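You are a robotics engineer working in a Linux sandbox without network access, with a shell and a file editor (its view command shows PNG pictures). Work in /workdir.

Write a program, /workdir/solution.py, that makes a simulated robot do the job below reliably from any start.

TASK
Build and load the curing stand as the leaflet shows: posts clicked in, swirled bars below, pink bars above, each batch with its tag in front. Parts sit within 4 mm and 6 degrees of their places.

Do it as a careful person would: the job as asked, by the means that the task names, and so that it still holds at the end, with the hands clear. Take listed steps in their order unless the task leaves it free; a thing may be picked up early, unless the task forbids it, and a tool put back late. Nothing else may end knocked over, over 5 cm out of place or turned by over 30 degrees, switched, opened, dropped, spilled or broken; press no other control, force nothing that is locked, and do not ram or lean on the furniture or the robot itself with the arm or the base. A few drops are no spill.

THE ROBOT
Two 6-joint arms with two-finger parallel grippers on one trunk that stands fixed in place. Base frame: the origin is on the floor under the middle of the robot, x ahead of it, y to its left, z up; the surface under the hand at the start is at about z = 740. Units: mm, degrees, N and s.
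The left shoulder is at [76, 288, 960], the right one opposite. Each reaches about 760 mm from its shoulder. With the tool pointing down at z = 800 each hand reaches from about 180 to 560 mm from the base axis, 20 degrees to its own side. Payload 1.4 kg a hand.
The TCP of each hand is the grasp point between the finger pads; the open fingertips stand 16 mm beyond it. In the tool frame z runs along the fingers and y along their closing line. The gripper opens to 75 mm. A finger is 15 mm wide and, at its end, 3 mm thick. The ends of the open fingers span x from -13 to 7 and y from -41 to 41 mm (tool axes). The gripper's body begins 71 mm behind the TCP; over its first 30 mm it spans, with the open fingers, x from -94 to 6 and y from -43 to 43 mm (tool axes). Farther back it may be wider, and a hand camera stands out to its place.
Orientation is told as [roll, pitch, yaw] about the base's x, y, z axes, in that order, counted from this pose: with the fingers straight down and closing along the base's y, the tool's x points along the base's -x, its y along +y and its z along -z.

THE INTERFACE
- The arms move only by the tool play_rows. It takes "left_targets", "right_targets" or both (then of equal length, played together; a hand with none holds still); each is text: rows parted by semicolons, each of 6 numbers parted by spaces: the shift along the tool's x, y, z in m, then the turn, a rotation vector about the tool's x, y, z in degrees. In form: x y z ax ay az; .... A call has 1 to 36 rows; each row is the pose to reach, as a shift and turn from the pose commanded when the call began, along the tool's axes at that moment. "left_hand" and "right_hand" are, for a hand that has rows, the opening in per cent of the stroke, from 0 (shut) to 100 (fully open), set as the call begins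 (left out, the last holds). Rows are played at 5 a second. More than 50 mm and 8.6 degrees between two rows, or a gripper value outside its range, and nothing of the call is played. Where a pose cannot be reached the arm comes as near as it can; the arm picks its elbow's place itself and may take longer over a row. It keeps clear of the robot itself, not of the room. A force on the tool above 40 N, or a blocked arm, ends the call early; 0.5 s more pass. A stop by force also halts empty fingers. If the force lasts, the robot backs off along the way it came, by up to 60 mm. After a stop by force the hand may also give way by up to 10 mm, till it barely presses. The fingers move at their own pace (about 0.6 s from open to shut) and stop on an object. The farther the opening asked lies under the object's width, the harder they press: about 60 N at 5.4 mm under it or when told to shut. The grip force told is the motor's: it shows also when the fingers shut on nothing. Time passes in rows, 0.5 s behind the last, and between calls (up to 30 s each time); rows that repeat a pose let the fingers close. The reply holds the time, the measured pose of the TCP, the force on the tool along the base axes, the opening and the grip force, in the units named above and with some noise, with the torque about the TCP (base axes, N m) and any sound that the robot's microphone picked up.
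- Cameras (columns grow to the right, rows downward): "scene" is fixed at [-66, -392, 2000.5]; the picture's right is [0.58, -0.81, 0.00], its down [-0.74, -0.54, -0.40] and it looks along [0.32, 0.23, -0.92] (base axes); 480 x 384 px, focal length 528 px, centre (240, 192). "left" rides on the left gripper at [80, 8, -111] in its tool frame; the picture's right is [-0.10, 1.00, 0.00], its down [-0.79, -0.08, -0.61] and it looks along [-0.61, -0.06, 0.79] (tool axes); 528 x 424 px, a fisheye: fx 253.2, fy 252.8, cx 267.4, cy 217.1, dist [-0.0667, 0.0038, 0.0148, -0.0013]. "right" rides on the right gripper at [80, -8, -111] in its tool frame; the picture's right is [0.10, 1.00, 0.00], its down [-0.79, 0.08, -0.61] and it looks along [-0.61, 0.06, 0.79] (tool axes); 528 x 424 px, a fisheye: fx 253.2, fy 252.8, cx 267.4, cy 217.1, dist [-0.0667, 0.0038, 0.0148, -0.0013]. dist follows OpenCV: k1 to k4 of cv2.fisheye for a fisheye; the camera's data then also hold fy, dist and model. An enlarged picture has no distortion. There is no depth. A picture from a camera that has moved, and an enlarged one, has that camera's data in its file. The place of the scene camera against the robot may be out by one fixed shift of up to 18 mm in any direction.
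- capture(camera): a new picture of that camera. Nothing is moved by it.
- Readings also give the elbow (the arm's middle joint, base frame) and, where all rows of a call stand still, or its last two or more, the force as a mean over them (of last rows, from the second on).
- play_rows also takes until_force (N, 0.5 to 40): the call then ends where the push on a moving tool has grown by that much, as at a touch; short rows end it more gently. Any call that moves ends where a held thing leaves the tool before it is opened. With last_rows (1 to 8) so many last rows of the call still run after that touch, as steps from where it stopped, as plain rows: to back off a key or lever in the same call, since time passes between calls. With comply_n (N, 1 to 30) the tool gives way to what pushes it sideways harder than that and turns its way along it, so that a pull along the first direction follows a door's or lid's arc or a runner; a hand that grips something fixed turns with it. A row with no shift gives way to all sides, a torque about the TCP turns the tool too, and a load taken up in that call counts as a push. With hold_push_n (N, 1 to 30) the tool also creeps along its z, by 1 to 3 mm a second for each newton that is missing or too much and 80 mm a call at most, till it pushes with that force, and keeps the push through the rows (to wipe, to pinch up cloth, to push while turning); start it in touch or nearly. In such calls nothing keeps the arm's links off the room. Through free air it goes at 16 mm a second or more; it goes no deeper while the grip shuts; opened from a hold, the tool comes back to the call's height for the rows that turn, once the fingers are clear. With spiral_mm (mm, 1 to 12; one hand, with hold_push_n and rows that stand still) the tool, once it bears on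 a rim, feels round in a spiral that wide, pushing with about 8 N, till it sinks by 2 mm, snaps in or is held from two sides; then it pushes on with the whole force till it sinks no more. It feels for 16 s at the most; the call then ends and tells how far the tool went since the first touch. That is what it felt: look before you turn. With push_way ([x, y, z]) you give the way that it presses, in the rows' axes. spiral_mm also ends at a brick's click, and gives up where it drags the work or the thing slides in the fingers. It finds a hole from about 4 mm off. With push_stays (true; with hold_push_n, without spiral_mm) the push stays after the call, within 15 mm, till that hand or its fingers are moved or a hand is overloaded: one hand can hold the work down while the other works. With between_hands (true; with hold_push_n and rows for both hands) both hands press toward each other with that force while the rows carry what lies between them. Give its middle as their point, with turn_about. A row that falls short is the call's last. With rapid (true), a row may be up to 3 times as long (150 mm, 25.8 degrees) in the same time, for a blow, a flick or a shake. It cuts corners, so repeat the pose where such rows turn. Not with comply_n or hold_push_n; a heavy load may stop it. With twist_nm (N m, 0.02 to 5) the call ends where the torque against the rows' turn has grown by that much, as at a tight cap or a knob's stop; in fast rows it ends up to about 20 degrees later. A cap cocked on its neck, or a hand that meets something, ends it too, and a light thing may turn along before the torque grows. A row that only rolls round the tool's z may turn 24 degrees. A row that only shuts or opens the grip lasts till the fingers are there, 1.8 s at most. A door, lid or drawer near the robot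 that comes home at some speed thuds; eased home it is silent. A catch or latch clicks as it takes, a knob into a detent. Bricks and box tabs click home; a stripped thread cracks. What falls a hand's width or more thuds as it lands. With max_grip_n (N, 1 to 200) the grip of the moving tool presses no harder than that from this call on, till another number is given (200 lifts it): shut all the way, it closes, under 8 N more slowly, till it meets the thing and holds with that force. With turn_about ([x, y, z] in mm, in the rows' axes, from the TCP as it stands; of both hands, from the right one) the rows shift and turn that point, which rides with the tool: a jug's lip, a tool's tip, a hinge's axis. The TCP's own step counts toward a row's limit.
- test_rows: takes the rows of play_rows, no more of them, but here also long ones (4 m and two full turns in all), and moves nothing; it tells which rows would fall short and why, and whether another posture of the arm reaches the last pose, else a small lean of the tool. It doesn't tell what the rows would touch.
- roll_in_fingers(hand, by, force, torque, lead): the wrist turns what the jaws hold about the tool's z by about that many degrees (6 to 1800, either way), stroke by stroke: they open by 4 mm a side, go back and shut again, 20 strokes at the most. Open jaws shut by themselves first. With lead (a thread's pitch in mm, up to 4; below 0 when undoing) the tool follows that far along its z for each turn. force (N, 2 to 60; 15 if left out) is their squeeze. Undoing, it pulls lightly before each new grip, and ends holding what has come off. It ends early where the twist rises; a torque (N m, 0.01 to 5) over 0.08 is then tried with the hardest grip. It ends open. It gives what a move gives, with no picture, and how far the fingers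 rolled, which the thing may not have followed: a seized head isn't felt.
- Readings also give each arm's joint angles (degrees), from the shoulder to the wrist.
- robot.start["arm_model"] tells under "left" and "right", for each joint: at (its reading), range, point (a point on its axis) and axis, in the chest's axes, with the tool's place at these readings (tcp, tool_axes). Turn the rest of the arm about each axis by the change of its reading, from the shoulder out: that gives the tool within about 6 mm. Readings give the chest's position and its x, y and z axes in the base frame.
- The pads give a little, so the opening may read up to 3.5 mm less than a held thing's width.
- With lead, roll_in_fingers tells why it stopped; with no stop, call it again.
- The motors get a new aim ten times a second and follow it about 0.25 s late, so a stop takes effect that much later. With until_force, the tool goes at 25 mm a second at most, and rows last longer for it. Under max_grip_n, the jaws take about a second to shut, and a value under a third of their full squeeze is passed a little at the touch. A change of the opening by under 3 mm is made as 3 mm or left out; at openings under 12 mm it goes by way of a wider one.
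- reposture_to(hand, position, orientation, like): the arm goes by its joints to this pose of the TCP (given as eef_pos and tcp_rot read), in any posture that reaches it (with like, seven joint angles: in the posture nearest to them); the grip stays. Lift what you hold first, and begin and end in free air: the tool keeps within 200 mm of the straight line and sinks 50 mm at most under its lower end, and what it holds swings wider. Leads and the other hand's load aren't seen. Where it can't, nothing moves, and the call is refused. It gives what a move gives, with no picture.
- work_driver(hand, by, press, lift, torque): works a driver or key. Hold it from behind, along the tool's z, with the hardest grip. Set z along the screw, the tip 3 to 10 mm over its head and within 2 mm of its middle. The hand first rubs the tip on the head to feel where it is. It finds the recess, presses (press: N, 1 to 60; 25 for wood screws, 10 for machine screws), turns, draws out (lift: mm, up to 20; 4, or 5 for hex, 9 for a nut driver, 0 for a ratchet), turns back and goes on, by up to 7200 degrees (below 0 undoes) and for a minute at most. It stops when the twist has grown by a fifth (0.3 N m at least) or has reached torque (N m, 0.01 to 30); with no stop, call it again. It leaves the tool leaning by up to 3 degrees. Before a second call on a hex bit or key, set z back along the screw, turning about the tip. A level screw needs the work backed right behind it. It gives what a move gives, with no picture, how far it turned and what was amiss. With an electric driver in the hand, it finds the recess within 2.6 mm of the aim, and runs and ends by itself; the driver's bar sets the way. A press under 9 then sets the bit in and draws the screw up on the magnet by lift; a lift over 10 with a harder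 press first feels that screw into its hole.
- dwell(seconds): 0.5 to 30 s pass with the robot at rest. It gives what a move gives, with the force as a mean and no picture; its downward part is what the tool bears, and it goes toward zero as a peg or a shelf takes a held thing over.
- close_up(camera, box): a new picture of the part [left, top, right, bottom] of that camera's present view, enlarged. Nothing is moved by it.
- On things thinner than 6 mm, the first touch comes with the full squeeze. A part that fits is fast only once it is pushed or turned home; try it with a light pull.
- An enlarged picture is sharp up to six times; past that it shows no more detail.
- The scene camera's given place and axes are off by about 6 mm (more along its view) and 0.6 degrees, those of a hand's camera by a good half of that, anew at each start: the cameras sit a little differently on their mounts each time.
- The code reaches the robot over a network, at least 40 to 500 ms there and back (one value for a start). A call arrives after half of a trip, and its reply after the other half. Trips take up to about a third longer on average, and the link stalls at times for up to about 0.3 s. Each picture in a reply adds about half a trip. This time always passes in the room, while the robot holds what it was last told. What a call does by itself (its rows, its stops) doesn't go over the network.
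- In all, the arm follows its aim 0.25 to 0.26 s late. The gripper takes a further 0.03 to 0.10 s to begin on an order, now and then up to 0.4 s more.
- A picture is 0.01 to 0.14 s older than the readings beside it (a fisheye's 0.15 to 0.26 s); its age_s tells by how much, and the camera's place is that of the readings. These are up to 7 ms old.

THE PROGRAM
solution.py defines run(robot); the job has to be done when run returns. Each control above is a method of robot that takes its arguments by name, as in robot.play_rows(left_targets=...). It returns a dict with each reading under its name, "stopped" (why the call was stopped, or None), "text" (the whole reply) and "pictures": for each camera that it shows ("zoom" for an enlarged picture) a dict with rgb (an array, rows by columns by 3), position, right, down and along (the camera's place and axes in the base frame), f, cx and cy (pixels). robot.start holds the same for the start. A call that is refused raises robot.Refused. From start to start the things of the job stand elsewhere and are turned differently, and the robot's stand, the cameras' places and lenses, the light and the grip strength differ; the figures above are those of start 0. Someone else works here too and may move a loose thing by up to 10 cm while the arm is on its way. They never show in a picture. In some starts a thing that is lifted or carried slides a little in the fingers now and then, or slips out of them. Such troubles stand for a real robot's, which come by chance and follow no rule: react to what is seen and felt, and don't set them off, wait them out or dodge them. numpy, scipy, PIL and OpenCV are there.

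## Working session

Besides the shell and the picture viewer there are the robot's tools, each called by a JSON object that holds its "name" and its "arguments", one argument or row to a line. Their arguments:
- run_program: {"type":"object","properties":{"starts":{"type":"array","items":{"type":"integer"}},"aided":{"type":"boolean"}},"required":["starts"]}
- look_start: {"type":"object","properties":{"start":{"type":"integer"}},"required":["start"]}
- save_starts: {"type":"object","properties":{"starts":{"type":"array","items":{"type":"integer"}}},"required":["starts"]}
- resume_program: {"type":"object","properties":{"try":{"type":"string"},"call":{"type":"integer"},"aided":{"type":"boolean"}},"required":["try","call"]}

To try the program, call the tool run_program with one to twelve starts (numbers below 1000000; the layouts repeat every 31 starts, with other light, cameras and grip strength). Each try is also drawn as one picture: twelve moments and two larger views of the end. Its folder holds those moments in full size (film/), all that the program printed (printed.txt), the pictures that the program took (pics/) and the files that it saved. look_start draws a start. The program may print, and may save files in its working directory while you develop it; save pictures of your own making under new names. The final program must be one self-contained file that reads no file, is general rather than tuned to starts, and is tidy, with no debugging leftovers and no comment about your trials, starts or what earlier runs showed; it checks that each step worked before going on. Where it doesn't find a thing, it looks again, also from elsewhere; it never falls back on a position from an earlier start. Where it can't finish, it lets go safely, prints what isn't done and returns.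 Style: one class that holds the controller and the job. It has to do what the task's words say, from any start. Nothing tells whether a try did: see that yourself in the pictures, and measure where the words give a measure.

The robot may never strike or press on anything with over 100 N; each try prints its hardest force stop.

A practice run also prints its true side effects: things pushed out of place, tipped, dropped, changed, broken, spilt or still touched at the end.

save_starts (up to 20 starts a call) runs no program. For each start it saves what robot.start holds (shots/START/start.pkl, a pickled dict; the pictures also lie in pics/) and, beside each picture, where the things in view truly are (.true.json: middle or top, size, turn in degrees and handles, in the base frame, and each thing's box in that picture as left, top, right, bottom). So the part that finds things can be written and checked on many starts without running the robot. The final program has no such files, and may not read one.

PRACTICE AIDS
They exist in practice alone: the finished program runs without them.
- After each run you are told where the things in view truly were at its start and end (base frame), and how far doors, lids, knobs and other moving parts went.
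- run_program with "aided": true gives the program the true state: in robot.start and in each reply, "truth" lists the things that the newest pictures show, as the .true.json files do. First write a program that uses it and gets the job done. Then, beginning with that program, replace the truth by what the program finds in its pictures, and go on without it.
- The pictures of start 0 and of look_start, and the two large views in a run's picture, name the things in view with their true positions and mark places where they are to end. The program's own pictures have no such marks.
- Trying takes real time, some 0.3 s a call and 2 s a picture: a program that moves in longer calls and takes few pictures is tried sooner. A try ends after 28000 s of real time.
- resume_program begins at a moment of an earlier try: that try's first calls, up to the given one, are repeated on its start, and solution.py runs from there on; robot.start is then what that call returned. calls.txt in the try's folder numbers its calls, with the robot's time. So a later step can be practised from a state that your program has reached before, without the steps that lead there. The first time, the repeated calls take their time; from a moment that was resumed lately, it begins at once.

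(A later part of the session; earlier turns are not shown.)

```bash
cd /workdir && cat parts/c_seeing.py
```

```text
# ---------------------------------------------------------------- the controller and the job

# What the filter holds for an arm: joint offsets, their change with reach and height, a shift of the
# shoulder, a turn of the tool, and a rest that holds only near the latest picture.
ARM_SPREAD = np.r_[0.7, [2.0] * 5, [0.3] * 6, 2, 2, 3, [0.3] * 3, [1.3] * 3, [0.3] * 3]
ARM_STATES = len(ARM_SPREAD)
LYING = np.array([1, 1, 0.003, 0.001, 0.001, 0.2])      # relative freedom of a thing on a level support
MAP_STEP = 2.0
STIFFNESS = np.array([80, 80, 80, 12, 12, 12])          # of the joints, in N m per radian
PULSE_GAIN = 0.6        # a pulse moves a joint by this share of what it asks beyond the friction
LOST_AIM = np.diag(np.array([3, 3, 3, 0.7, 0.7, 0.7]) ** 2)     # doubt about the commanded pose at the start or after a stop
REACHES = (22, 5, 4, 3, 2, 2, 2)        # pixels scanned in the rounds of a fit; the first is a rough search

REST = {hand: pose((300, 420 * SIDE[hand], 970), DOWN) for hand in SIDE}
# How a part is handled: its width between the fingers, its weight, the grip's height in its frame and force, how far
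# the fingers rise to clear it, how deep it sits, how far its underside lies below its origin, the room wanted round the
# fingers, the miss allowed over its seat, how far it may be off when seen anew where it stood and in the fingers,
# the steps in which its seat is sought, and whether its seat is so narrow that it takes enlarged pictures.
BAR_STYLE = Bag(width=28, weight=1.3, height=13, force=30, clear=42, depth=9, foot=BAR[2], room=4,
                slack=np.array([0.9, 0.7, 2.5, 1.5, 1.2, 0.6]), spread=np.array([2.5, 2.5, 0.75, 0.25, 0.25, 2]),
                play=np.array([2, 0.4, 3, 0.4, 2.5, 0.4]), stride=(2.2, 1.2), narrow=False)
TAG_STYLE = Bag(width=50, weight=0, height=13, force=15, clear=34, depth=12, foot=TAG[2], room=2.5,
                slack=np.array([0.3, 0.35, 2.5, 1.5, 1.5, 0.5]), spread=np.array([1.5, 1.5, 0.3, 0.3, 2, 1.5]),
                play=np.array([0.03, 0.4, 3, 1.5, 2.5, 0.4]), stride=(0.35, 0.5), narrow=True)
FACE_STYLE = Bag(**{**vars(TAG_STYLE), 'width': 3, 'force': 10, 'room': 4})      # a tag held by its faces, not by its edges
STYLES = {'swirled bar': BAR_STYLE, 'pink bar': BAR_STYLE, 'swirl tag': TAG_STYLE, 'rose tag': TAG_STYLE,
          'post': Bag(width=16, weight=0.15, height=POST_BODY - 18, force=200, clear=60, depth=PEG_DOWN, foot=PEG_DOWN, room=4,
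                      slack=np.array([0.6, 0.5, 2.5, 1.5, 1.5, 4]), spread=np.array([1.5, 1.5, 0.2, 0.1, 0.1, 0.01]),
                      play=np.array([0.03, 0.4, 3, 0.3, 0.25, 0.01]), stride=(0.7, 0.9), narrow=True),
          'green shelf': Bag(width=16, weight=2.0, height=14, force=200, clear=30, depth=PEG_UP, foot=0, room=1.5,
                             slack=np.array([0.45, 0.45, 2.5, 0.6, 1.2, 0.2]), spread=None,
                             play=np.array([2, 0.5, 2.5, 1, 2.5, 0.5]), stride=(0.6, 0.8), narrow=False)}
# The share of its outline that has to be borne out for a part to count as seen.
PROOF = {'swirled bar': 0.7, 'pink bar': 0.5, 'swirl tag': 0.7, 'rose tag': 0.6, 'post': 0.55, 'green shelf': 0.66}
PARTS = {'swirled bar': 6, 'swirl tag': 1, 'post': 4, 'green shelf': 1, 'pink bar': 6, 'rose tag': 1}
BATCH = {'left': 'swirled bar', 'right': 'pink bar'}
GRASP_SLACK = np.array([1.0, 1.0, 2.0, 1.5, 1.5, 1.2])
POST_LEAN, POST_SHORT = 15.0, 0.8       # a post lands leaning ahead by this angle, this far short of the hole's middle
BAR_AHEAD = 1.0         # a bar is lined up so far ahead, since it draws back as it comes down
SEARCH = np.array([(0, 0), (1, 0), (-1, 0), (2, 0), (-2, 0), (0, 1), (0, -1), (1, -1), (-1, 1), (1, 1), (-1, -1), (0, 0)])
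CAGE = 7.0              # an opening within which a tag is free but cannot topple
HOVER = 4.0             # height over a seat's mouth at which a part is lined up


class Trouble(Exception):
    """A step did not work out; missing is the part, if any, that has to be looked for."""

    def __init__(self, message, missing=None):
        super().__init__(message)
        self.missing = missing


class Job:
    def __init__(self, robot):
        self.robot, self.reply = robot, robot.start
        self.aim = {hand: self.reading(hand) for hand in SIDE}
        self.nominal_mount = {hand: inv(self.reading(hand)) @ self.camera_pose(robot.start['pictures'][hand])
                              for hand in SIDE}
        self.mount = dict(self.nominal_mount)
        self.last_look = dict(self.aim)
        self.aim_doubt = {hand: LOST_AIM for hand in SIDE}
        self.stickiness = {hand: np.array([0.2, 0.05, 0, 0, 0, 0.05]) for hand in SIDE}
        self.parts, self.task = [], Bag(hand='right')
        self.bottom, self.green, self.rack = self.marks = [
            self.new_part(kind) for kind in ('bottom shelf', 'green shelf', 'rack')]
        self.table = Bag(T=None, number=len(self.marks))
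        self.cov = np.diag(np.r_[ARM_SPREAD, ARM_SPREAD, np.zeros(6 * len(self.marks) + 6)] ** 2)
        self.state = np.zeros(len(self.cov))
        self.keep_out = [(np.eye(4), np.array([((0, -2000, 0), (2000, 2000, TABLE - 1))]))]

    def new_part(self, kind, T=None):
        """T is the part's pose, grip its pose in the hand that holds it, seat its pose on the base that carries it."""
        self.parts.append(Bag(kind=kind, style=STYLES.get(kind), T=T, hand=None, grip=None, base=None, seat=None,
                              stripes=None, done=False, number=len(self.parts)))
        return self.parts[-1]

    # ------------------------------------------------------------ where the hands truly are

    def reading(self, hand):
        turn = Rotation.from_euler('xyz', self.reply[hand + '_tcp_rot'], degrees=True).as_matrix()
        return pose(self.reply[hand + '_eef_pos'], turn @ DOWN)

    def angles(self, hand):
        swing, lift, _, elbow, pitch, sway, roll = self.reply[hand + '_joint angles']
        return np.array([-SIDE[hand] * swing, lift, elbow, pitch, SIDE[hand] * (sway - 90), SIDE[hand] * roll])

    def opening(self, hand):
        return self.reply[hand + '_opening']

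    @staticmethod
    def camera_pose(picture):
        u, _, vt = np.linalg.svd(np.c_[picture['right'], picture['down'], picture['along']])
        return pose(picture['position'], u @ vt)

    def arm_states(self, hand):
        return np.arange(ARM_STATES) + ARM_STATES * (hand == 'right')

    def mark_states(self, mark):
        return np.arange(6) + 2 * ARM_STATES + 6 * mark.number

    def error_rows(self, hand, read):
        """The matrix that turns the filter's state into the step from a read pose to the true one."""
        J = chain(hand, joints(hand, read))[1]
        reach = (np.hypot(*(read[:2, 3] - shoulder(hand)[:2])) - 400) / 150
        rows = np.zeros((6, len(self.state)))
        rows[:, self.arm_states(hand)] = np.c_[J, J[:, 1:4] * reach, J[:, 1:4] * (read[2, 3] - 900) / 100,
                                               np.eye(6)[:, :3], np.eye(6)[:, 3:] @ read[:3, :3], np.eye(6)]
        return rows

    def true_pose(self, hand, read=None):
        read = self.reading(hand) if read is None else read
        return nudged(read, self.error_rows(hand, read) @ self.state)

    def read_pose(self, hand, T):
        """What the arm reads when the tool is truly at T."""
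        read = T
        for _ in range(3):
            read = nudged(read, offset(self.true_pose(hand, read), T))
        return read

    def doubt(self, mark, spread, afresh=False):
        """Widens the filter's doubt about a landmark's pose; afresh drops all it knew of it."""
        k = self.mark_states(mark)
        if afresh:
            self.cov[k], self.cov[:, k] = 0, 0
        self.cov[k, k] += np.asarray(spread) ** 2

    def pin_table(self):
        """Gives the table the frame of the bottom shelf as it lies now, so that what is learnt later moves both alike."""
        source = np.arange(len(self.state))
        source[self.mark_states(self.table)] = self.mark_states(self.bottom)
        self.table.T, self.cov = self.bottom.T, self.cov[np.ix_(source, source)]

    # ------------------------------------------------------------ seeing

    def view_from(self, hand, picture):
        gains = white_balance(picture['rgb'])
        return Bag(hand=hand, read=self.reading(hand), tool=self.true_pose(hand), mount=self.mount[hand], gains=gains,
                   opening=self.opening(hand), image=softened(picture['rgb']) * gains, lens=picture)

    def enlarged(self, view, point):
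        """The view's surroundings of a point, three times as large."""
        u, v = (int(n) for n in np.clip(pixels_of(view, point), 88, np.array(view.image.shape[1::-1]) - 88))
        picture = self.robot.close_up(camera=view.hand, box=[u - 88, v - 88, u + 88, v + 88])['pictures']['zoom']
        mount = view.mount @ pose(R=(inv(self.camera_pose(view.lens)) @ self.camera_pose(picture))[:3, :3])
        return Bag(**{**vars(view), 'mount': mount, 'image': softened(picture['rgb']) * view.gains, 'lens': picture})

    def capture(self, hand):
        return self.view_from(hand, self.robot.capture(camera=hand)['pictures'][hand])

    def look(self, hand):
        view = self.capture(hand)
        self.register(view)
        return view

    def calibrate(self, views):
        """Finds where a camera sits on its hand from the outline of the fingers."""
        nominal = mount = self.nominal_mount[views[0].hand]
        prior = np.diag(np.array([3, 2, 4, 0.25, 0.25, 0.25]) ** -2.0)
        for reach in (12, 9, 6, 3, 2, 2):
            bare = [Bag(image=view.image, lens=view.lens, tool=np.eye(4), mount=mount) for view in views]
            steps, J = map(np.concatenate, zip(*(self.scan(b, placed(inv(mount), finger_outline(view.opening)), mount, reach)
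                                                 for b, view in zip(bare, views))))
            mount = nudged(mount, improvement(steps, -J, prior, offset(nominal, mount))[0])
        self.mount[views[0].hand] = mount
        for view in views:
            view.mount = mount

    def pose_in(self, view, part):
        if part.hand is None:
            return part.T
        return (view.tool if part.hand == view.hand else self.true_pose(part.hand)) @ part.grip

    def clear_sight(self, view, points, own=None, behind=0.0):
        """Which points show in the view, not hidden by the hand or by a part other than own."""
        eye = (view.tool @ view.mount)[:3, 3]
        clear = in_picture(view, points)
        covers = [(view.tool, hand_boxes(view.opening), 1.5)]
        covers += [(self.pose_in(view, part), BOXES[part.kind], 1.5) for part in self.parts
                   if part is not own and part.T is not None and own is not False]
        for T, boxes, grow in covers:
            back = inv(T)
            clear[clear] = ~crosses(apply(back, points[clear]), apply(back, eye), boxes, grow, behind)
        return clear

    def showing(self, view, part, T):
        """The samples of a part's outline, in its own frame, that the view shows with the part at T."""
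        eye = apply(inv(T), (view.tool @ view.mount)[:3, 3])
        rows = outline(part.kind, eye)
        if part.stripes is not None:
            rows = np.r_[rows[np.abs(rows[:, 4]) < 0.5], part.stripes]
        if part.kind != 'post':
            rows = rows[~crosses(rows[:, :3], eye, BOXES[part.kind], -0.5)]
        return rows[self.clear_sight(view, apply(T, rows[:, :3]), part, 3.0)]

    def find_foot(self, view, bar):
        """Corrects the grip of a bar that still stands on the table: its near end begins at the outermost edge."""
        T, (x, _, z) = view.tool @ bar.grip, BAR
        T[2, 3] = TABLE + np.abs(T[2, :3]) @ BAR
        steps, J = self.scan(self.enlarged(view, apply(T, (-x, 0, -z))), line((-x, -10, -z), (-x, 10, -z), (-1, 0, -1), ANY, 1), T, 27)
        peak = peaks(np.median(steps, 0)[None])[0]
        pixels = (np.nonzero(peak >= min(8, peak.max()))[0][-1] - len(peak) // 2) / 2
        shift = pixels / (J[:, :3].mean(0) @ T[:3, 0])
        self.note('foot', T[2, 3] - (view.tool @ bar.grip)[2, 3], shift)
        bar.grip = inv(view.tool) @ T @ pose((shift if abs(shift) < 5 else 0, 0, 0))

    def learn_stripes(self, view, bar):
        """Takes the stripes of a held bar as its outline, in place of the cross edges that they look like."""
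        T, (x, _, z), rows = view.tool @ bar.grip, BAR, []
        for y, sense in product((-9, -3, 3, 9), (-1, 1)):
            rows += [line((-x, y, 2 - z), (-x, y, z - 3), (0, 0, sense), BRIGHT, 0.4), line((3 - x, y, z), (x - 3, y, z), (sense, 0, 0), BRIGHT, 0.5)]
        rows = np.vstack(rows)
        rows[:, 3:6] = 0, 1, 0
        steps = self.scan(view, rows, T, 1)[0]
        rows = rows[(steps.argmax(1) == 3) & (steps[:, 3] > 8) & self.clear_sight(view, apply(T, rows[:, :3]), bar)]
        bar.stripes = rows if len(rows) > 20 else None

    @staticmethod
    def scan(view, rows, T, reach):
        """The colour steps across outline samples placed at T, and their pixels' gradients for a step of T."""
        rows = placed(T, rows)
        steps, gradient = edge_steps(view, rows, reach)
        return steps, lever(rows[:, :3], T[:3, 3], gradient)

    def fit(self, views, part, start, spread, pivot=None):
        """The part's pose by its outline, and the share of that outline which the pictures bear out.

        The spread tells how far it may be from start, along its own axes and turned about its origin or a pivot."""
        root = np.kron(np.eye(2), start[:3, :3]) * spread
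        if pivot is not None:
            root[:3, 3:] = np.radians(np.cross(root[3:, 3:].T, start[:3, 3] - pivot)).T
        T, support, cov = start, 0.0, root @ root.T
        for k, reach in enumerate(REACHES):
            if k in (0, 1, 3):
                shown = [(view, rows) for view in views for rows in [self.showing(view, part, T)] if len(rows)]
            if sum(len(rows) for _, rows in shown) < 12:
                return start, 0.0
            steps, J = map(np.concatenate, zip(*(self.scan(view, rows, T, reach) for view, rows in shown)))
            if k == 0:
                T = nudged(T, consensus(steps, J, cov))
            else:
                T = nudged(T, improvement(steps, J, np.linalg.inv(cov), offset(start, T))[0])
                support = borne_out(steps).mean()
        return T, support

    def top_view(self, view, grid):
        """The view laid onto a grid of points, and where the hand and the picture's rim leave it clear."""
        coarse = grid[::2, ::2]
        clear = self.clear_sight(view, coarse.reshape(-1, 3), False).reshape(coarse.shape[:2]).astype(np.uint8)
        return (cv2.GaussianBlur(sample(view.image, pixels_of(view, grid)), (0, 0), 0.6),
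                cv2.erode(clear, None).repeat(2, 0).repeat(2, 1)[:len(grid), :grid.shape[1]])

    def search(self, views, kind, start, span, turns, count=1):
        """The likeliest poses of a level part within span (x, y) of start, by the outline of its top."""
        rows = placed(pose(R=start[:3, :3]), outline(kind, start[2, :3] * 1e5 + 1e-3))
        rows = rows[rows[:, 2] > rows[:, 2].max() - 2]
        wooden = kind in SHELF_OUTLINE or kind == 'rack'
        radius = int(np.linalg.norm(rows[:, :2], axis=1).max() / MAP_STEP) + 5
        xs, ys = (np.arange(-n, n + 1) * MAP_STEP for n in np.array(span) // MAP_STEP + radius)
        grid = np.stack(np.meshgrid(xs, ys, [rows[:, 2].mean()], indexing='ij'), -1)[:, :, 0] + start[:3, 3]
        edges, seen, tint = 0, 1e-3, np.ones(grid.shape[:2])
        for view in views:
            top, clear = self.top_view(view, grid)
            slope = np.gradient(top, axis=0) + 1j * np.gradient(top, axis=1)
            if wooden:
                step = -slope @ rows[0, 9:]
            else:
                step = (slope ** 2).mean(2) + 1.5 * (slope[..., 0] - slope[..., 2]) ** 2
                tint = np.minimum(tint, np.where(clear, unlike_table(top), 1))
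            weight = clear * unit((view.tool @ view.mount)[:3, 3] - grid)[..., 2] ** 4
            edges, seen = edges + weight * step / (np.abs(step) + (12 if wooden else 30)), seen + weight
        edges, tint = edges / seen, cv2.morphologyEx(tint, cv2.MORPH_CLOSE, np.ones((5, 5)))
        field = cv2.GaussianBlur(np.dstack([edges.real, edges.imag, tint * (seen > 2e-3)]).astype(np.float32), (0, 0), 0.8)
        scores = []
        for turn in turns:
            turned = placed(pose(R=rz(turn)), rows)
            out = unit(turned[:, 6:8])
            way = (out @ [1, 1j]) ** (1 if wooden else 2)
            kernel = np.zeros((2 * radius + 1, 2 * radius + 1, 3), np.float32)
            for shift, value in ((0, np.c_[way.real, way.imag, 0 * way.real]), (-3, [0, 0, 1.5 * (not wooden)]), (4, [0, 0, -1.5 * (not wooden)])):
                np.add.at(kernel, tuple(np.round((turned[:, :2] + shift * out).T / MAP_STEP).astype(int) + radius), value)
            scores.append(cv2.matchTemplate(field, kernel, cv2.TM_CCORR))
        best, which, poses = np.max(scores, 0), np.argmax(scores, 0), []
        for _ in range(count):
            i, j = np.unravel_index(best.argmax(), best.shape)
            poses.append(nudged(start, np.r_[xs[i + radius], ys[j + radius], 0, 0, 0, turns[which[i, j]]]))
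            best[max(i - 4, 0):i + 5, max(j - 4, 0):j + 5] = -np.inf
        return poses

    def register(self, view, guesses=None):
        """Fits the landmarks in a view and updates the filter with them; says which bore the fit out."""
        hand, near = view.hand, self.arm_states(view.hand)[-6:]
        keep = np.exp(-np.linalg.norm(offset(self.last_look[hand], view.read) * [1, 1, 1, 3, 3, 3]) / 120 - 0.03)
        self.last_look[hand] = view.read
        self.state[near] *= keep
        self.cov[near] *= keep
        self.cov[:, near] *= keep
        self.cov[near, near] += (1 - keep ** 2) * ARM_SPREAD[-6:] ** 2
        marks = [mark for mark in self.marks if mark.T is not None and mark.hand is None]
        for mark in marks:
            self.doubt(mark, (0.05 if mark is self.rack else 0.15) * LYING)
        marks, G, before, step, after, support = self.agree(view, marks, guesses or {}, 0.3)
        if not marks:
            bars = [part for part in self.parts if part.base is self.table and part.T is not None and 'bar' in part.kind]
            bars.sort(key=lambda bar: -len(self.showing(view, bar, bar.T)))
            marks, G, before, step, after, support = self.agree(view, bars[:3], {}, 0.55)
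        gain = self.cov @ G.T @ np.linalg.inv(before)
        self.state += gain @ step
        self.cov -= gain @ (before - after) @ gain.T
        for mark in self.marks + [self.table]:
            k = self.mark_states(mark)
            if mark.T is not None:
                mark.T, self.state[k] = nudged(mark.T, self.state[k]), 0
        self.carry_along()
        view.tool = nudged(view.read, G[:6] @ (self.state - gain @ step) + step[:6])
        view.support = {mark.kind: share for mark, share in zip(marks, support)}

    def carry_along(self):
        for part in self.parts[len(self.marks):]:
            if part.base is not None and part.T is not None:
                part.T = part.base.T @ part.seat

    def agree(self, view, marks, guesses, least):
        """Aligns the view with those of the parts that it bears out; a part that is no landmark counts as roughly known."""
        while True:
            G, noise = self.error_rows(view.hand, view.read), [0.15, 0.15, 0.15, 0.06, 0.06, 0.06]
            for mark in marks:
                if mark.number < len(self.marks):
                    G, noise = np.r_[G, np.eye(len(self.state))[self.mark_states(mark)]], noise + [0.05] * 3 + [0.02] * 3
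                else:
                    rows = riding(mark.T[:3, 3] - self.table.T[:3, 3]) @ np.eye(len(self.state))[self.mark_states(self.table)]
                    G, noise = np.r_[G, rows], noise + [2, 2, 0.2, 0.1, 0.1, 1]
            before = G @ self.cov @ G.T + np.diag(np.square(noise))
            step, after, support = self.align(view, marks, guesses, before)
            if min(support, default=1) >= least:
                return marks, G, before, step, after, support
            marks = [mark for mark, share in zip(marks, support) if share >= least]

    def align(self, view, marks, guesses, before):
        """The steps of the tool and the landmarks that best explain a view, their covariance and support."""
        expected, prior = self.error_rows(view.hand, view.read) @ self.state, np.linalg.inv(before)
        step = np.concatenate([np.zeros(6)] + [offset(m.T, guesses.get(m.kind, m.T)) for m in marks])
        for k, reach in enumerate((9, 7, 5) + REACHES[1:] if guesses else REACHES):
            view.tool = nudged(view.read, expected + step[:6])
            poses = [nudged(mark.T, step[6 * i + 6:6 * i + 12]) for i, mark in enumerate(marks)]
            if k in (0, 1, 3):
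                shown = [self.showing(view, mark, T) for mark, T in zip(marks, poses)]
            used = [i for i, rows in enumerate(shown) if len(rows) >= 25]
            if not used:
                return 0 * step, before, [0.0] * len(marks)
            scans = [self.scan(view, shown[i], poses[i], reach) for i in used]
            steps, own = map(np.concatenate, zip(*scans))
            owner = np.repeat(used, [len(shown[i]) for i in used])
            arms = np.array([T[:3, 3] - view.tool[:3, 3] for T in poses])[owner]
            J = np.hstack([-own - np.c_[0 * arms, np.radians(np.cross(arms, own[:, :3]))]]
                          + [own * (owner == i)[:, None] for i in range(len(marks))])
            if reach == REACHES[0]:
                step = step + consensus(steps, J, before)
            else:
                change, after = improvement(steps, J, prior, step)
                step = step + change
        return step, after, [borne_out(steps)[owner == i].mean() if i in used else 0.0 for i in range(len(marks))]

    def colours(self, views, T, points):
        """The colours, from all views that show them, of points given in the frame T."""
        points = apply(T, points)
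        return np.concatenate([sample(v.image, pixels_of(v, points)[None])[0][self.clear_sight(v, points, False)]
                               for v in views])

    def find_shelves(self, view):
        """Poses for the shelves that a view shows well, told apart by their end blocks."""
        guesses = {}
        ends = [(x, y, SHELF_TOP) for x in range(-24, 25, 8) for y in (-158, -150, 150, 158)]
        for T in self.search([view], 'green shelf', pose((380, 0, TABLE)), (220, 260), np.arange(-21, 22, 3), 14):
            T, support = self.fit([view], self.green, T, [4, 4, 5, 2, 2, 1.5])
            dots = self.colours([view], T, ends)
            for kind, fits in (('green shelf', dots[:, 1] > dots[:, 0] + 12), ('bottom shelf', dots[:, 0] > dots[:, 2] + 45)):
                if len(dots) < 7 or support < 0.45 or fits.mean() < 0.75:
                    continue
                score = support * len(self.showing(view, self.green, T)) ** 0.5
                if score > guesses.get(kind, (0, None))[0]:
                    guesses[kind] = score, T
        return {kind: T for kind, (_, T) in guesses.items()}

    def adopt(self, view, guesses):
        """Registers a view from guessed poses; a landmark that is new or far from its place starts afresh."""
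        for mark in self.marks:
            if mark.kind in guesses:
                T = guesses[mark.kind]
                allowed = 8 + 4 * np.sqrt((lambda G: (G @ self.cov @ G.T).diagonal())(self.error_rows(view.hand, view.read))[:3].sum())
                if mark.T is None or np.linalg.norm(offset(mark.T, T)[:2]) > allowed:
                    mark.T = pose((*T[:2, 3], TABLE + (RACK[2] if mark is self.rack else 0)), rz(heading(T)))
                    self.doubt(mark, 50 * LYING, afresh=True)
        self.register(view, guesses)

    def find_rack(self, view):
        start = pose((*apply(self.bottom.T, (120, 0, 0))[:2], TABLE + RACK[2]))
        fits = [self.fit([view], self.rack, T, 9 * LYING) for T in self.search([view], 'rack', start, (70, 120), np.arange(-15, 16, 2), 4)]
        T, support = max(fits, key=lambda fit: fit[1])
        return {'rack': T} if support > 0.5 else {}

    def occupied(self, points, but=None):
        """Whether one of the points lies in a known part."""
        return any(inside(points, part.T, BOXES[part.kind]).any() for part in self.parts
                   if part is not but and part.T is not None and part.hand is None)

    def candidates(self, views, kind, start, span, spread):
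        """(support, kind, pose) of what is shaped like a bar or a tag near start and is no known part, best first."""
        half, found = BOXES[kind][0, 1], []
        body, top = lattice((8 - half).clip(None, 0), (half - 8).clip(0), 12), lattice((-35, -9, 30), (35, 9, 30), 6)
        shape = Bag(kind='swirled bar' if 'bar' in kind else kind, stripes=None)

        def looks_like(T):
            return soap_kind(self.colours(views, T, top)) if 'bar' in kind else kind

        for T in self.search(views, shape.kind, start, span, np.arange(-90, 90, 6), 100):
            if not self.occupied(apply(T, body)) and looks_like(T):
                T, support = self.fit(views, shape, T, spread)
                if support > PROOF.get(looks_like(T), 1) + 0.08:
                    found.append((support, looks_like(T), T))
        return sorted(found, key=lambda item: -item[0])
```

```bash
cd /workdir && cat parts/d_moving.py parts/e_job.py
```

```text
    # ------------------------------------------------------------ moving

    def note(self, *words):
        pass

    def play(self, hand, aims, opening=None, **options):
        """Commands the tool through the poses, one to a row; False where the robot stopped on the way."""
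        skin_points = hand_points(round(max(self.opening(hand), opening or 0)))
        if opening is not None:
            options[hand + '_hand'] = float(np.clip(opening / 0.75, 0, 100))
        aims = list(aims)
        for _ in range(len(aims) // 12 + 6):
            path = [self.aim[hand]]
            while aims and len(path) <= 36:
                step = offset(path[-1], aims[0])
                share = 1 / (int(max(np.linalg.norm(step[:3]) / 44, np.linalg.norm(step[3:]) / 8.3)) + 1)
                aim = aims.pop(0) if share == 1 else nudged(path[-1], share * step)
                intrusion = np.clip(1 - gap(apply(aim, skin_points), ROBOT), 0, 5)
                path.append(pose((intrusion, 0, 0)) @ aim)
            rows = [offset(np.eye(4), inv(path[0]) @ aim) * [1e-3, 1e-3, 1e-3, 1, 1, 1] for aim in path[1:]]
            options[hand + '_targets'] = ';'.join(' '.join('%.5f' % v for v in row) for row in rows)
            self.reply = self.robot.play_rows(**options)
            short = re.search(r'out of reach.*?row (\d+)', self.reply['text'])
            way = np.linalg.norm(offset(path[0], path[-1]) * [1, 1, 1, 3, 3, 3])
            self.aim[hand], self.aim_doubt[hand] = path[-1], self.aim_doubt[hand] + LOST_AIM * (0.002 + way / 4000)
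            if short or self.reply['stopped']:
                self.aim[hand], self.aim_doubt[hand] = self.reading(hand), 4 * LOST_AIM
            if 'heard' in self.reply['text'] or self.reply['stopped']:
                self.note('STOP', self.reply['stopped'], [l for l in self.reply['text'].split('\n') if 'heard' in l], self.opening(hand))
            self.check_hold(hand)
            if self.reply['stopped']:
                return False
            if short:
                self.note('SHORT', len(path) - 1, [l[55:] for l in self.reply['text'].split('\n') if 'out of reach' in l])
                aims = path[int(short[1]) + 2:] + aims
            if not aims:
                break
        return True

    def check_hold(self, hand):
        part = self.held(hand)
        if part and (self.opening(hand) < 0.5 * part.style.width or 'left the tool' in (self.reply['stopped'] or '')):
            part.T, part.hand = self.true_pose(hand) @ part.grip, None
            raise Trouble('the %s slipped out' % part.kind, part)

    def posture(self, hand, T, least_bend=0.0):
        return joints(hand, self.read_pose(hand, T), least_bend)

    def aim_for(self, hand, q, lead=0.0, push=(0, 0, 0)):
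        """The command, led by some degrees, under which the arm rests at q and pushes so with the foot of its load."""
        part, (T, J), torque = self.held(hand), chain(hand, q), 0
        if part:
            style = part.style
            arm = T[:3, :3] @ apply(part.grip, (0, 0, -style.foot))
            torque = (np.degrees(J[:3].T) @ np.add(push, (0, 0, style.weight)) + J[3:].T @ np.cross(arm, push)) / 1000
        return chain(hand, q + lead + np.degrees(torque / STIFFNESS))[0]

    def correct_aim(self, hand, lack, scatter):
        """Learns where the commanded pose truly is from the degrees by which joints fell short of their places."""
        H, P = np.linalg.inv(chain(hand, self.angles(hand))[1]), self.aim_doubt[hand]
        gain = P @ H.T @ np.linalg.inv(H @ P @ H.T + np.diag(scatter ** 2))
        change = gain @ lack
        change /= max(np.abs(change / np.sqrt(P.diagonal())).max() / 2.5, 1)
        self.aim[hand], self.aim_doubt[hand] = nudged(self.aim[hand], -change), P - gain @ H @ P

    def glide(self, hand, targets, pace=35.0, opening=None, by_joints=False, push=(0, 0, 0)):
        """Moves the tool through true poses, on straight lines or by its joints, leading each by its friction."""
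        corners = [self.reading(hand)] + [self.read_pose(hand, T) for T in targets]
        mark, sense, aims = joints(hand, corners[0]), np.zeros(6), []
        for A, B in zip(corners, corners[1:]):
            step, a, b = offset(A, B), joints(hand, A), joints(hand, B)
            n = int(1.5 * max(np.linalg.norm(step[:3]) / pace, np.linalg.norm(step[3:]) / 6, np.abs(b - a).max() / 7)) + 2
            for u in np.minimum(np.arange(1, n + 2) / n, 1):
                u = u * u * (3 - 2 * u)
                q = a + u * (b - a) if by_joints else joints(hand, nudged(A, step * u))
                moved = np.abs(q - mark) > 0.06
                sense, mark = np.where(moved, np.sign(q - mark), sense), np.where(moved, q, mark)
                aims.append(self.aim_for(hand, q, sense * friction(q), push))
        arrived = self.play(hand, aims, opening)
        self.note('glide', hand, offset(corners[-1], self.reading(hand)), 'q', q, q - self.angles(hand), sense)
        if arrived and by_joints:
            self.correct_aim(hand, q - self.angles(hand), np.where(sense, 0.2, 0.8))
        return arrived

    def misses(self, hand, goal, tip, swing):
        """The miss of a point of the tool from its place in the read pose goal, and the joints' effect on it.

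        With swing the sideways miss is taken from the arc that the shoulder alone would describe."""
        now, J = self.reading(hand), chain(hand, self.angles(hand))[1]
        rows = riding(now[:3, :3] @ tip)
        arc = rows[:3] @ J[:, 1]
        rows[:2] -= swing * np.outer(arc[:2] / arc[2], rows[2])
        return rows @ offset(now, goal), rows @ J

    def pulse(self, hand, step):
        """Turns the joints by a small step with a short pulse, after which friction holds them."""
        q = self.angles(hand)
        pulse = np.sign(step) * (friction(q) + self.stickiness[hand]) + step / PULSE_GAIN
        if not self.play(hand, [self.aim_for(hand, q, pulse)] * 2 + [self.aim_for(hand, q + step)]):
            return False
        lack = (q + step - self.angles(hand)) / PULSE_GAIN
        self.pulsed(hand, q, step, pulse)
        self.correct_aim(hand, lack, np.where(step, 0.3 + 0.5 * np.abs(step), 1.5))
        self.stickiness[hand] = np.clip(self.stickiness[hand] + 0.25 * np.clip(lack * np.sign(step), -0.4, 0.4), -0.4, 0.6)
        return True

    def shoulder_turn(self, hand, q, height):
        """The step of the joints that lifts the tool by the shoulder alone."""
        return np.eye(6)[1] * height / chain(hand, q)[1][2, 1]

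    def trim(self, hand, T, slack, tip=PAD, swing=False, pulses=20):
        """Pulses the joints until the tool is at a true pose.

        All joints make the rough steps; the light ones of the wrist make the fine ones."""
        goal, trace = self.read_pose(hand, T), []
        for _ in range(pulses):
            miss, J = self.misses(hand, goal, tip, swing)
            share = np.abs(miss) / slack
            trace.append('%.1f%s' % (share.max(), 'xyzrpw'[share.argmax()]))
            if share.max() < 1:
                break
            if share[2:5].max() > 1 or np.abs(miss[:2]).max() > 2.2:
                J = J / [[1.5], [1.5], [2], [0.5], [0.5], [0.5]]
                step = np.linalg.solve(J.T @ J + 0.3 * np.eye(6), J.T @ (miss / [1.5, 1.5, 2, 0.5, 0.5, 0.5]))
                step[np.abs(step) < 0.15] = 0
                trace[-1] += '*'
            else:
                step = np.r_[0, 0, 0, np.linalg.solve(J[[0, 1, 5], 3:], (miss * (share > 0.6))[[0, 1, 5]])]
                step[np.abs(step) < 0.3 * np.abs(step).max()] = 0
            if not self.pulse(hand, step / max(np.abs(step).max() / 1.5, 1)):
                break
        self.note('trim', hand, ' '.join(trace), offset(goal, self.reading(hand)), 'st', self.stickiness[hand])

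    def pulsed(self, *a):
        pass

    def swung(self, hand, T, height):
        """The true pose that lies so much higher than T by a turn of the shoulder alone."""
        q = self.posture(hand, T)
        return self.true_pose(hand, chain(hand, q + self.shoulder_turn(hand, q, height))[0])

    def swing(self, hand, height):
        """Raises or lowers the tool by the shoulder alone: friction holds the other joints, so the way is exact."""
        q = self.angles(hand)
        turn = self.shoulder_turn(hand, q, height)
        lead = np.sign(turn) * friction(q)
        return self.play(hand, [self.aim_for(hand, q, lead + u * turn) for u in (0.3, 0.55, 0.75, 0.9, 1, 1)])

    def press(self, hand, q, forces):
        """Pushes straight down from the posture q with one force after the other."""
        return self.play(hand, [self.aim_for(hand, q, push=(0, 0, -force)) for force in forces])

    def set_fingers(self, hand, opening, force=None):
        options = {} if force is None else {'max_grip_n': force}
        self.play(hand, [self.aim[hand]] * (2 if opening else 6), opening, **options)

    # ------------------------------------------------------------ finding a way

    def reaches(self, hand, T, margin=6.0):
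        return joint_margin(self.posture(hand, T)) >= margin

    def obstacles(self, but=None):
        return solids([(part.T, HULLS[part.kind]) for part in self.parts
                       if part.T is not None and part.hand is None and part is not but] + self.keep_out)

    def clearance(self, hand, T, carried, obstacles):
        """How far points carried by the tool at T stay from the table, the robot and the obstacles."""
        points = apply(T, carried)
        room = gap(points, obstacles)
        return min(room, gap(apply(self.read_pose(hand, T), carried), ROBOT)) if points[:, 0].min() < 210 else room

    def route(self, hand, start, goal, carried, obstacles):
        """The corners of a clear and low way by the joints from start to goal; None if there is none.

        It passes higher than a bar stands and keeps 14 mm from everything, except near its ends."""
        ends = [(T[:3, 3], min(self.clearance(hand, T, carried, obstacles) - 2.5, 1.5)) for T in (start, goal)]

        def tool_at(q):
            return self.true_pose(hand, chain(hand, q)[0])

        def passable(a, b):
            step = offset(tool_at(a), tool_at(b))
            n = int(max(np.linalg.norm(step[:3]) / 10, np.linalg.norm(step[3:]) / 4)) + 1
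            for k in sorted(range(1, n + 1), key=lambda k: k % 4):
                T = tool_at(a + (b - a) * k / n)
                needed = min(14, *(least + 0.2 * np.linalg.norm(T[:2, 3] - p[:2]) for p, least in ends))
                if self.clearance(hand, T, carried, obstacles) < needed:
                    return False
            return True

        def lifts(T, height):
            """Postures over T at a height: straight up, or leaning or drawn aside, as far as the arm reaches.

            The shoulder had best turn plainly one way on the descent, or its friction is not foreseen."""
            outward, low = unit((T[:3, 3] - shoulder(hand)) * [1, 1, 0]), self.posture(hand, T)
            ahead, lean = np.eye(6)[0], np.r_[0, 0, 0, np.cross(outward, [0, 0, 1])]
            for step in (0 * lean, 15 * lean, 30 * ahead, -30 * ahead, 30 * lean, 15 * lean - 40 * ahead, 70 * ahead):
                q = self.posture(hand, nudged(raised(T, max(height - T[2, 3], 0)), step), 24).clip(JOINT_LOW, JOINT_HIGH)
                plain = np.r_[q[0], low[1] - 4, q[2:]]
                if height > T[2, 3] + 20 and abs(low[1] - q[1]) < 4 and passable(low, plain):
                    yield plain
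                if passable(low, q):
                    yield q

        heights = [start[2, 3], goal[2, 3]]
        if np.linalg.norm(offset(start, goal)[:2]) > 40:
            heights += [TABLE + 2 * BAR[2] + 10 - (carried @ T[2, :3]).min() for T in (start, goal)]
        for height in np.arange(min(max(heights), 1000), 1030, 20):
            ups = list(islice(lifts(start, height), 3))
            for down in islice(lifts(goal, height), 3 if ups else 0):
                for up in ups:
                    if passable(up, down):
                        corners = [start, tool_at(up), tool_at(down), goal]
                        return [B for A, B in zip(corners, corners[1:]) if np.abs(offset(A, B)).max() > 1] or [goal]
        return None

    def held(self, hand):
        return next((part for part in self.parts if part.hand == hand), None)

    @staticmethod
    def loaded_hand(part, grip):
        """Points on the skin of the hand and of the part that it holds."""
        return np.vstack([hand_points(part.style.width)] + [apply(grip, skin(low, high, 14)) for low, high in BOXES[part.kind]])

    def travel(self, hand, goal, opening=None):
        """Takes the tool, with what it holds, round everything to a true pose."""
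        other = 'left' if hand == 'right' else 'right'
        if np.linalg.norm(self.true_pose(other)[:3, 3] - REST[other][:3, 3]) > 40 and goal is not REST[hand]:
            self.travel(other, REST[other])
        if opening and opening < self.opening(hand) - 3:
            self.set_fingers(hand, opening)
        part = self.held(hand)
        carried = self.loaded_hand(part, part.grip) if part else hand_points(opening or round(self.opening(hand)))
        corners = self.route(hand, self.true_pose(hand), goal, carried, self.obstacles())
        if corners is None:
            raise Trouble('the %s hand finds no clear way' % hand)
        if not self.glide(hand, corners, 30 if part else 40, opening, by_joints=True):
            raise Trouble('the %s hand was stopped: %s' % (hand, self.reply['stopped']))
    # ------------------------------------------------------------ finding the parts

    def look_from(self, hand, place, yaw=0.0, tilt=0.0, opening=None):
        """A view from a place, or from the nearest one toward the resting place that the arm reaches."""
        T = pose(place, tool_turn(yaw, tilt))
        for _ in range(40):
            if self.reaches(hand, T, 8):
                break
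            T = nudged(T, np.r_[8 * unit((REST[hand][:3, 3] - T[:3, 3]) * [1, 1, 0]), 0, 0, 0])
        self.travel(hand, T, opening)
        return self.capture(hand)

    def survey_shelves(self, hand):
        first = self.view_from(hand, self.robot.start['pictures'][hand])
        first.opening = self.robot.start[hand + '_opening']
        middle = 0.0 if self.bottom.T is None else self.bottom.T[1, 3]
        for x, y in ((340, 50), (320, -70), (320, 160), (400, 50), (270, 50)):
            view = self.look_from(hand, (x, middle + y * SIDE[hand], 985), opening=75)
            self.calibrate([first, view])
            self.adopt(view, self.find_shelves(view))
            if view.support.get('bottom shelf', 0) > 0.7 and self.green.T is not None:
                return
        raise Trouble('the shelves were not found')

    def survey_rack(self, hand):
        for x, y in ((45, 70), (20, 0), (60, 130)):
            view = self.look_from(hand, (*apply(self.bottom.T, (x, y * SIDE[hand], 0))[:2], 915), tilt=22)
            self.register(view)
            if self.rack.T is None and (guess := self.find_rack(view)):
                self.adopt(view, guess)
            if self.rack.T is not None:
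                return view
        raise Trouble('the rack was not found')

    def survey_bars(self, kind, hand):
        """Looks along the table on the hand's side, and further afield while bars are missing."""
        bars, views = [part for part in self.parts if part.kind == kind and not part.done], []
        for bar in bars:
            bar.T = bar.stripes = None
        for y, xs in ((215, (70, -60, -180)), (310, (-150, -30, 70)), (120, (100, -30, -160))):
            for x in xs:
                place = self.bottom.T[:2, 3] + (x, y * SIDE[hand])
                views.append(self.look_from(hand, (*place, 915 if y > 200 else 960), -80 * SIDE[hand], opening=75))
                self.register(views[-1])
            start = pose((410, self.bottom.T[1, 3] + (y + 35) * SIDE[hand], TABLE + BAR[2]))
            for support, seen, T in self.candidates(views, kind, start, (270, 150), 2.5 * LYING * [1, 1, 1, 1, 1, 5]):
                if bars and seen == kind and not self.occupied(apply(T, lattice(3 - BAR, BAR - 3, 12))):
                    self.note('bar', kind, support, T[:2, 3], heading(T))
                    self.set_at(bars.pop(), self.table, T)
            if not bars:
                return
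        raise Trouble('a %s was not found' % kind, bars[0])

    def views_round(self, hand, place, distance):
        """Views toward a place and round it, from farther off or leaning where there is no room or reach above it."""
        bearing = np.degrees(np.arctan2(*(place - shoulder(hand))[1::-1]))
        for x, y, turn in ((0, 0, 0), (0, 70, -45), (0, -70, 45), (70, 0, 0), (-70, 0, 0)):
            tools = (pose(place + (x, y, 0), tool_turn(bearing + turn, tilt)) @ pose((0, 0, -distance - more))
                     for more, tilt in product((0, 40, 80), (0, -10, 10, -20, 20, 30, 40, 50)))
            tool = next((T for T in tools if self.reaches(hand, T) and self.clearance(hand, T, hand_points(75), self.obstacles()) > 18), None)
            if tool is not None:
                self.travel(hand, tool, None if self.held(hand) else 75)
                yield self.look(hand)

    def refind_mark(self, mark, hand):
        """Looks for a shelf or the rack that has been moved or has fallen."""
        others = [other.T[:3, 3] for other in self.marks if other is not mark]
        levels = [TABLE + (RACK[2] if mark is self.rack else 0)]
        if mark is self.green and mark.T[2, 3] > TABLE + POST_BODY:
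            levels.append(TABLE + SHELF_TOP + POST_BODY)
        for view in self.views_round(hand, mark.T[:3, 3], 235):
            if view.support.get(mark.kind, 0) < 0.75:
                trials = [T for z in levels for T in self.search([view], mark.kind, pose((*mark.T[:2, 3], z), rz(heading(mark.T))),
                                                                 (200, 140), np.arange(-45, 46, 3), 14)]
                fits = [(*self.fit([view], mark, T, [4, 4, 3, 1.5, 1.5, 1.5]), T[2, 3]) for T in trials
                        if np.linalg.norm(others - T[:3, 3], axis=1).min() > 70]
                T, support, z = max(fits, key=lambda fit: fit[1] * len(self.showing(view, mark, fit[0])) ** 0.5, default=(None, 0, 0))
                self.note('refind', mark.kind, support, None if T is None else offset(mark.T, T))
                if support > 0.5:
                    mark.T = pose((*T[:2, 3], z), rz(heading(T)))
                    self.doubt(mark, 50 * LYING, afresh=True)
                    self.carry_along()
                    self.register(view, {mark.kind: T})
            if view.support.get(mark.kind, 0) >= 0.75:
                return
        raise Trouble('the %s was not found again' % mark.kind)

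    def refind_part(self, part, hand):
        """Looks for a bar or a tag that has been moved or has fallen: where it was, on the table and on the shelves."""
        if part.base is self.rack:
            return self.refind_mark(self.rack, hand)
        last, views, foot, loose = part.T, [], part.style.foot, (2.5, 2.5, 4, 6, 4, 2.5)
        part.T = part.stripes = None
        grounds = [(self.table, TABLE + foot, (2.5, 2.5, 0.01, 0.01, 1, 2.5))]
        if 'bar' in part.kind:
            grounds += [(shelf, shelf.T[2, 3] + 12 + foot, loose) for shelf in (self.bottom, self.green)]
        for view in self.views_round(hand, np.r_[last[:2, 3], TABLE + foot], 160):
            views.append(view)
            if len(views) < 3:
                continue
            found = [(*self.fit(views, part, last, loose), part.base)] if part.base else []
            found += [(T, support - 0.08 * (base is not self.table), base) for base, z, spread in grounds
                      for support, kind, T in self.candidates(views, part.kind, pose((*last[:2, 3], z), rz(heading(last))), (150, 150), spread)
                      if kind == part.kind and (base is self.table or (np.abs(apply(inv(base.T), T[:3, 3])[:2]) < (57, 170)).all())]
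            T, support, base = max(found, key=lambda item: item[1], default=(None, 0, None))
            self.note('refound', part.kind, support, None if T is None else offset(last, T))
            if support > PROOF[part.kind] + 0.05:
                return self.set_at(part, base, T)
        if 'bar' not in part.kind:
            raise Trouble('the %s was not found again' % part.kind)
        self.survey_bars(part.kind, 'left' if part.kind == BATCH['left'] else 'right')

    def of_kind(self, kind):
        return [part for part in self.parts if part.kind == kind and part.T is not None]

    @staticmethod
    def set_in(part, base, seat):
        part.T, part.base, part.seat = base.T @ seat, base, seat

    def set_at(self, part, base, T):
        self.set_in(part, base, inv(base.T) @ T)

    def survey(self):
        rack_views = []
        self.rest()
        for hand in ('left', 'right'):
            self.survey_shelves(hand)
            rack_views.append(self.survey_rack(hand))
            if hand == 'left':
                self.pin_table()
                for y in RACK_POSTS:
                    self.set_in(self.new_part('post'), self.rack, pose((0, y, RACK[2] - 2)))
            for _ in POCKETS:
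                self.new_part(BATCH[hand])
            self.survey_bars(BATCH[hand], hand)
        seats = [pose((0, y, 15)) for y in RACK_TAGS]
        face = lattice((-1.5, -20, 0), (-1.5, 20, 16), 4)
        seats.sort(key=lambda seat: np.median(self.colours(rack_views, self.rack.T @ seat, face) @ PINK))
        for kind, seat in zip(('swirl tag', 'rose tag'), seats):
            self.set_in(self.new_part(kind), self.rack, seat)
        self.fence()

    def fence(self):
        """Keeps the hands off the leaflet, which leans back behind all the parts, and off the next workplace."""
        foot = max(self.rack.T[0, 3] + 50, *(part.T[0, 3] + 15 for part in self.parts))
        self.keep_out += [(pose((foot, self.bottom.T[1, 3], TABLE), ry(30)), np.array([((0, -300, 40), (60, 300, 330))], float)),
                         (pose(self.bottom.T[:3, 3]), np.array([((-260, -700, 0), (200, -415, 70))], float))]
```

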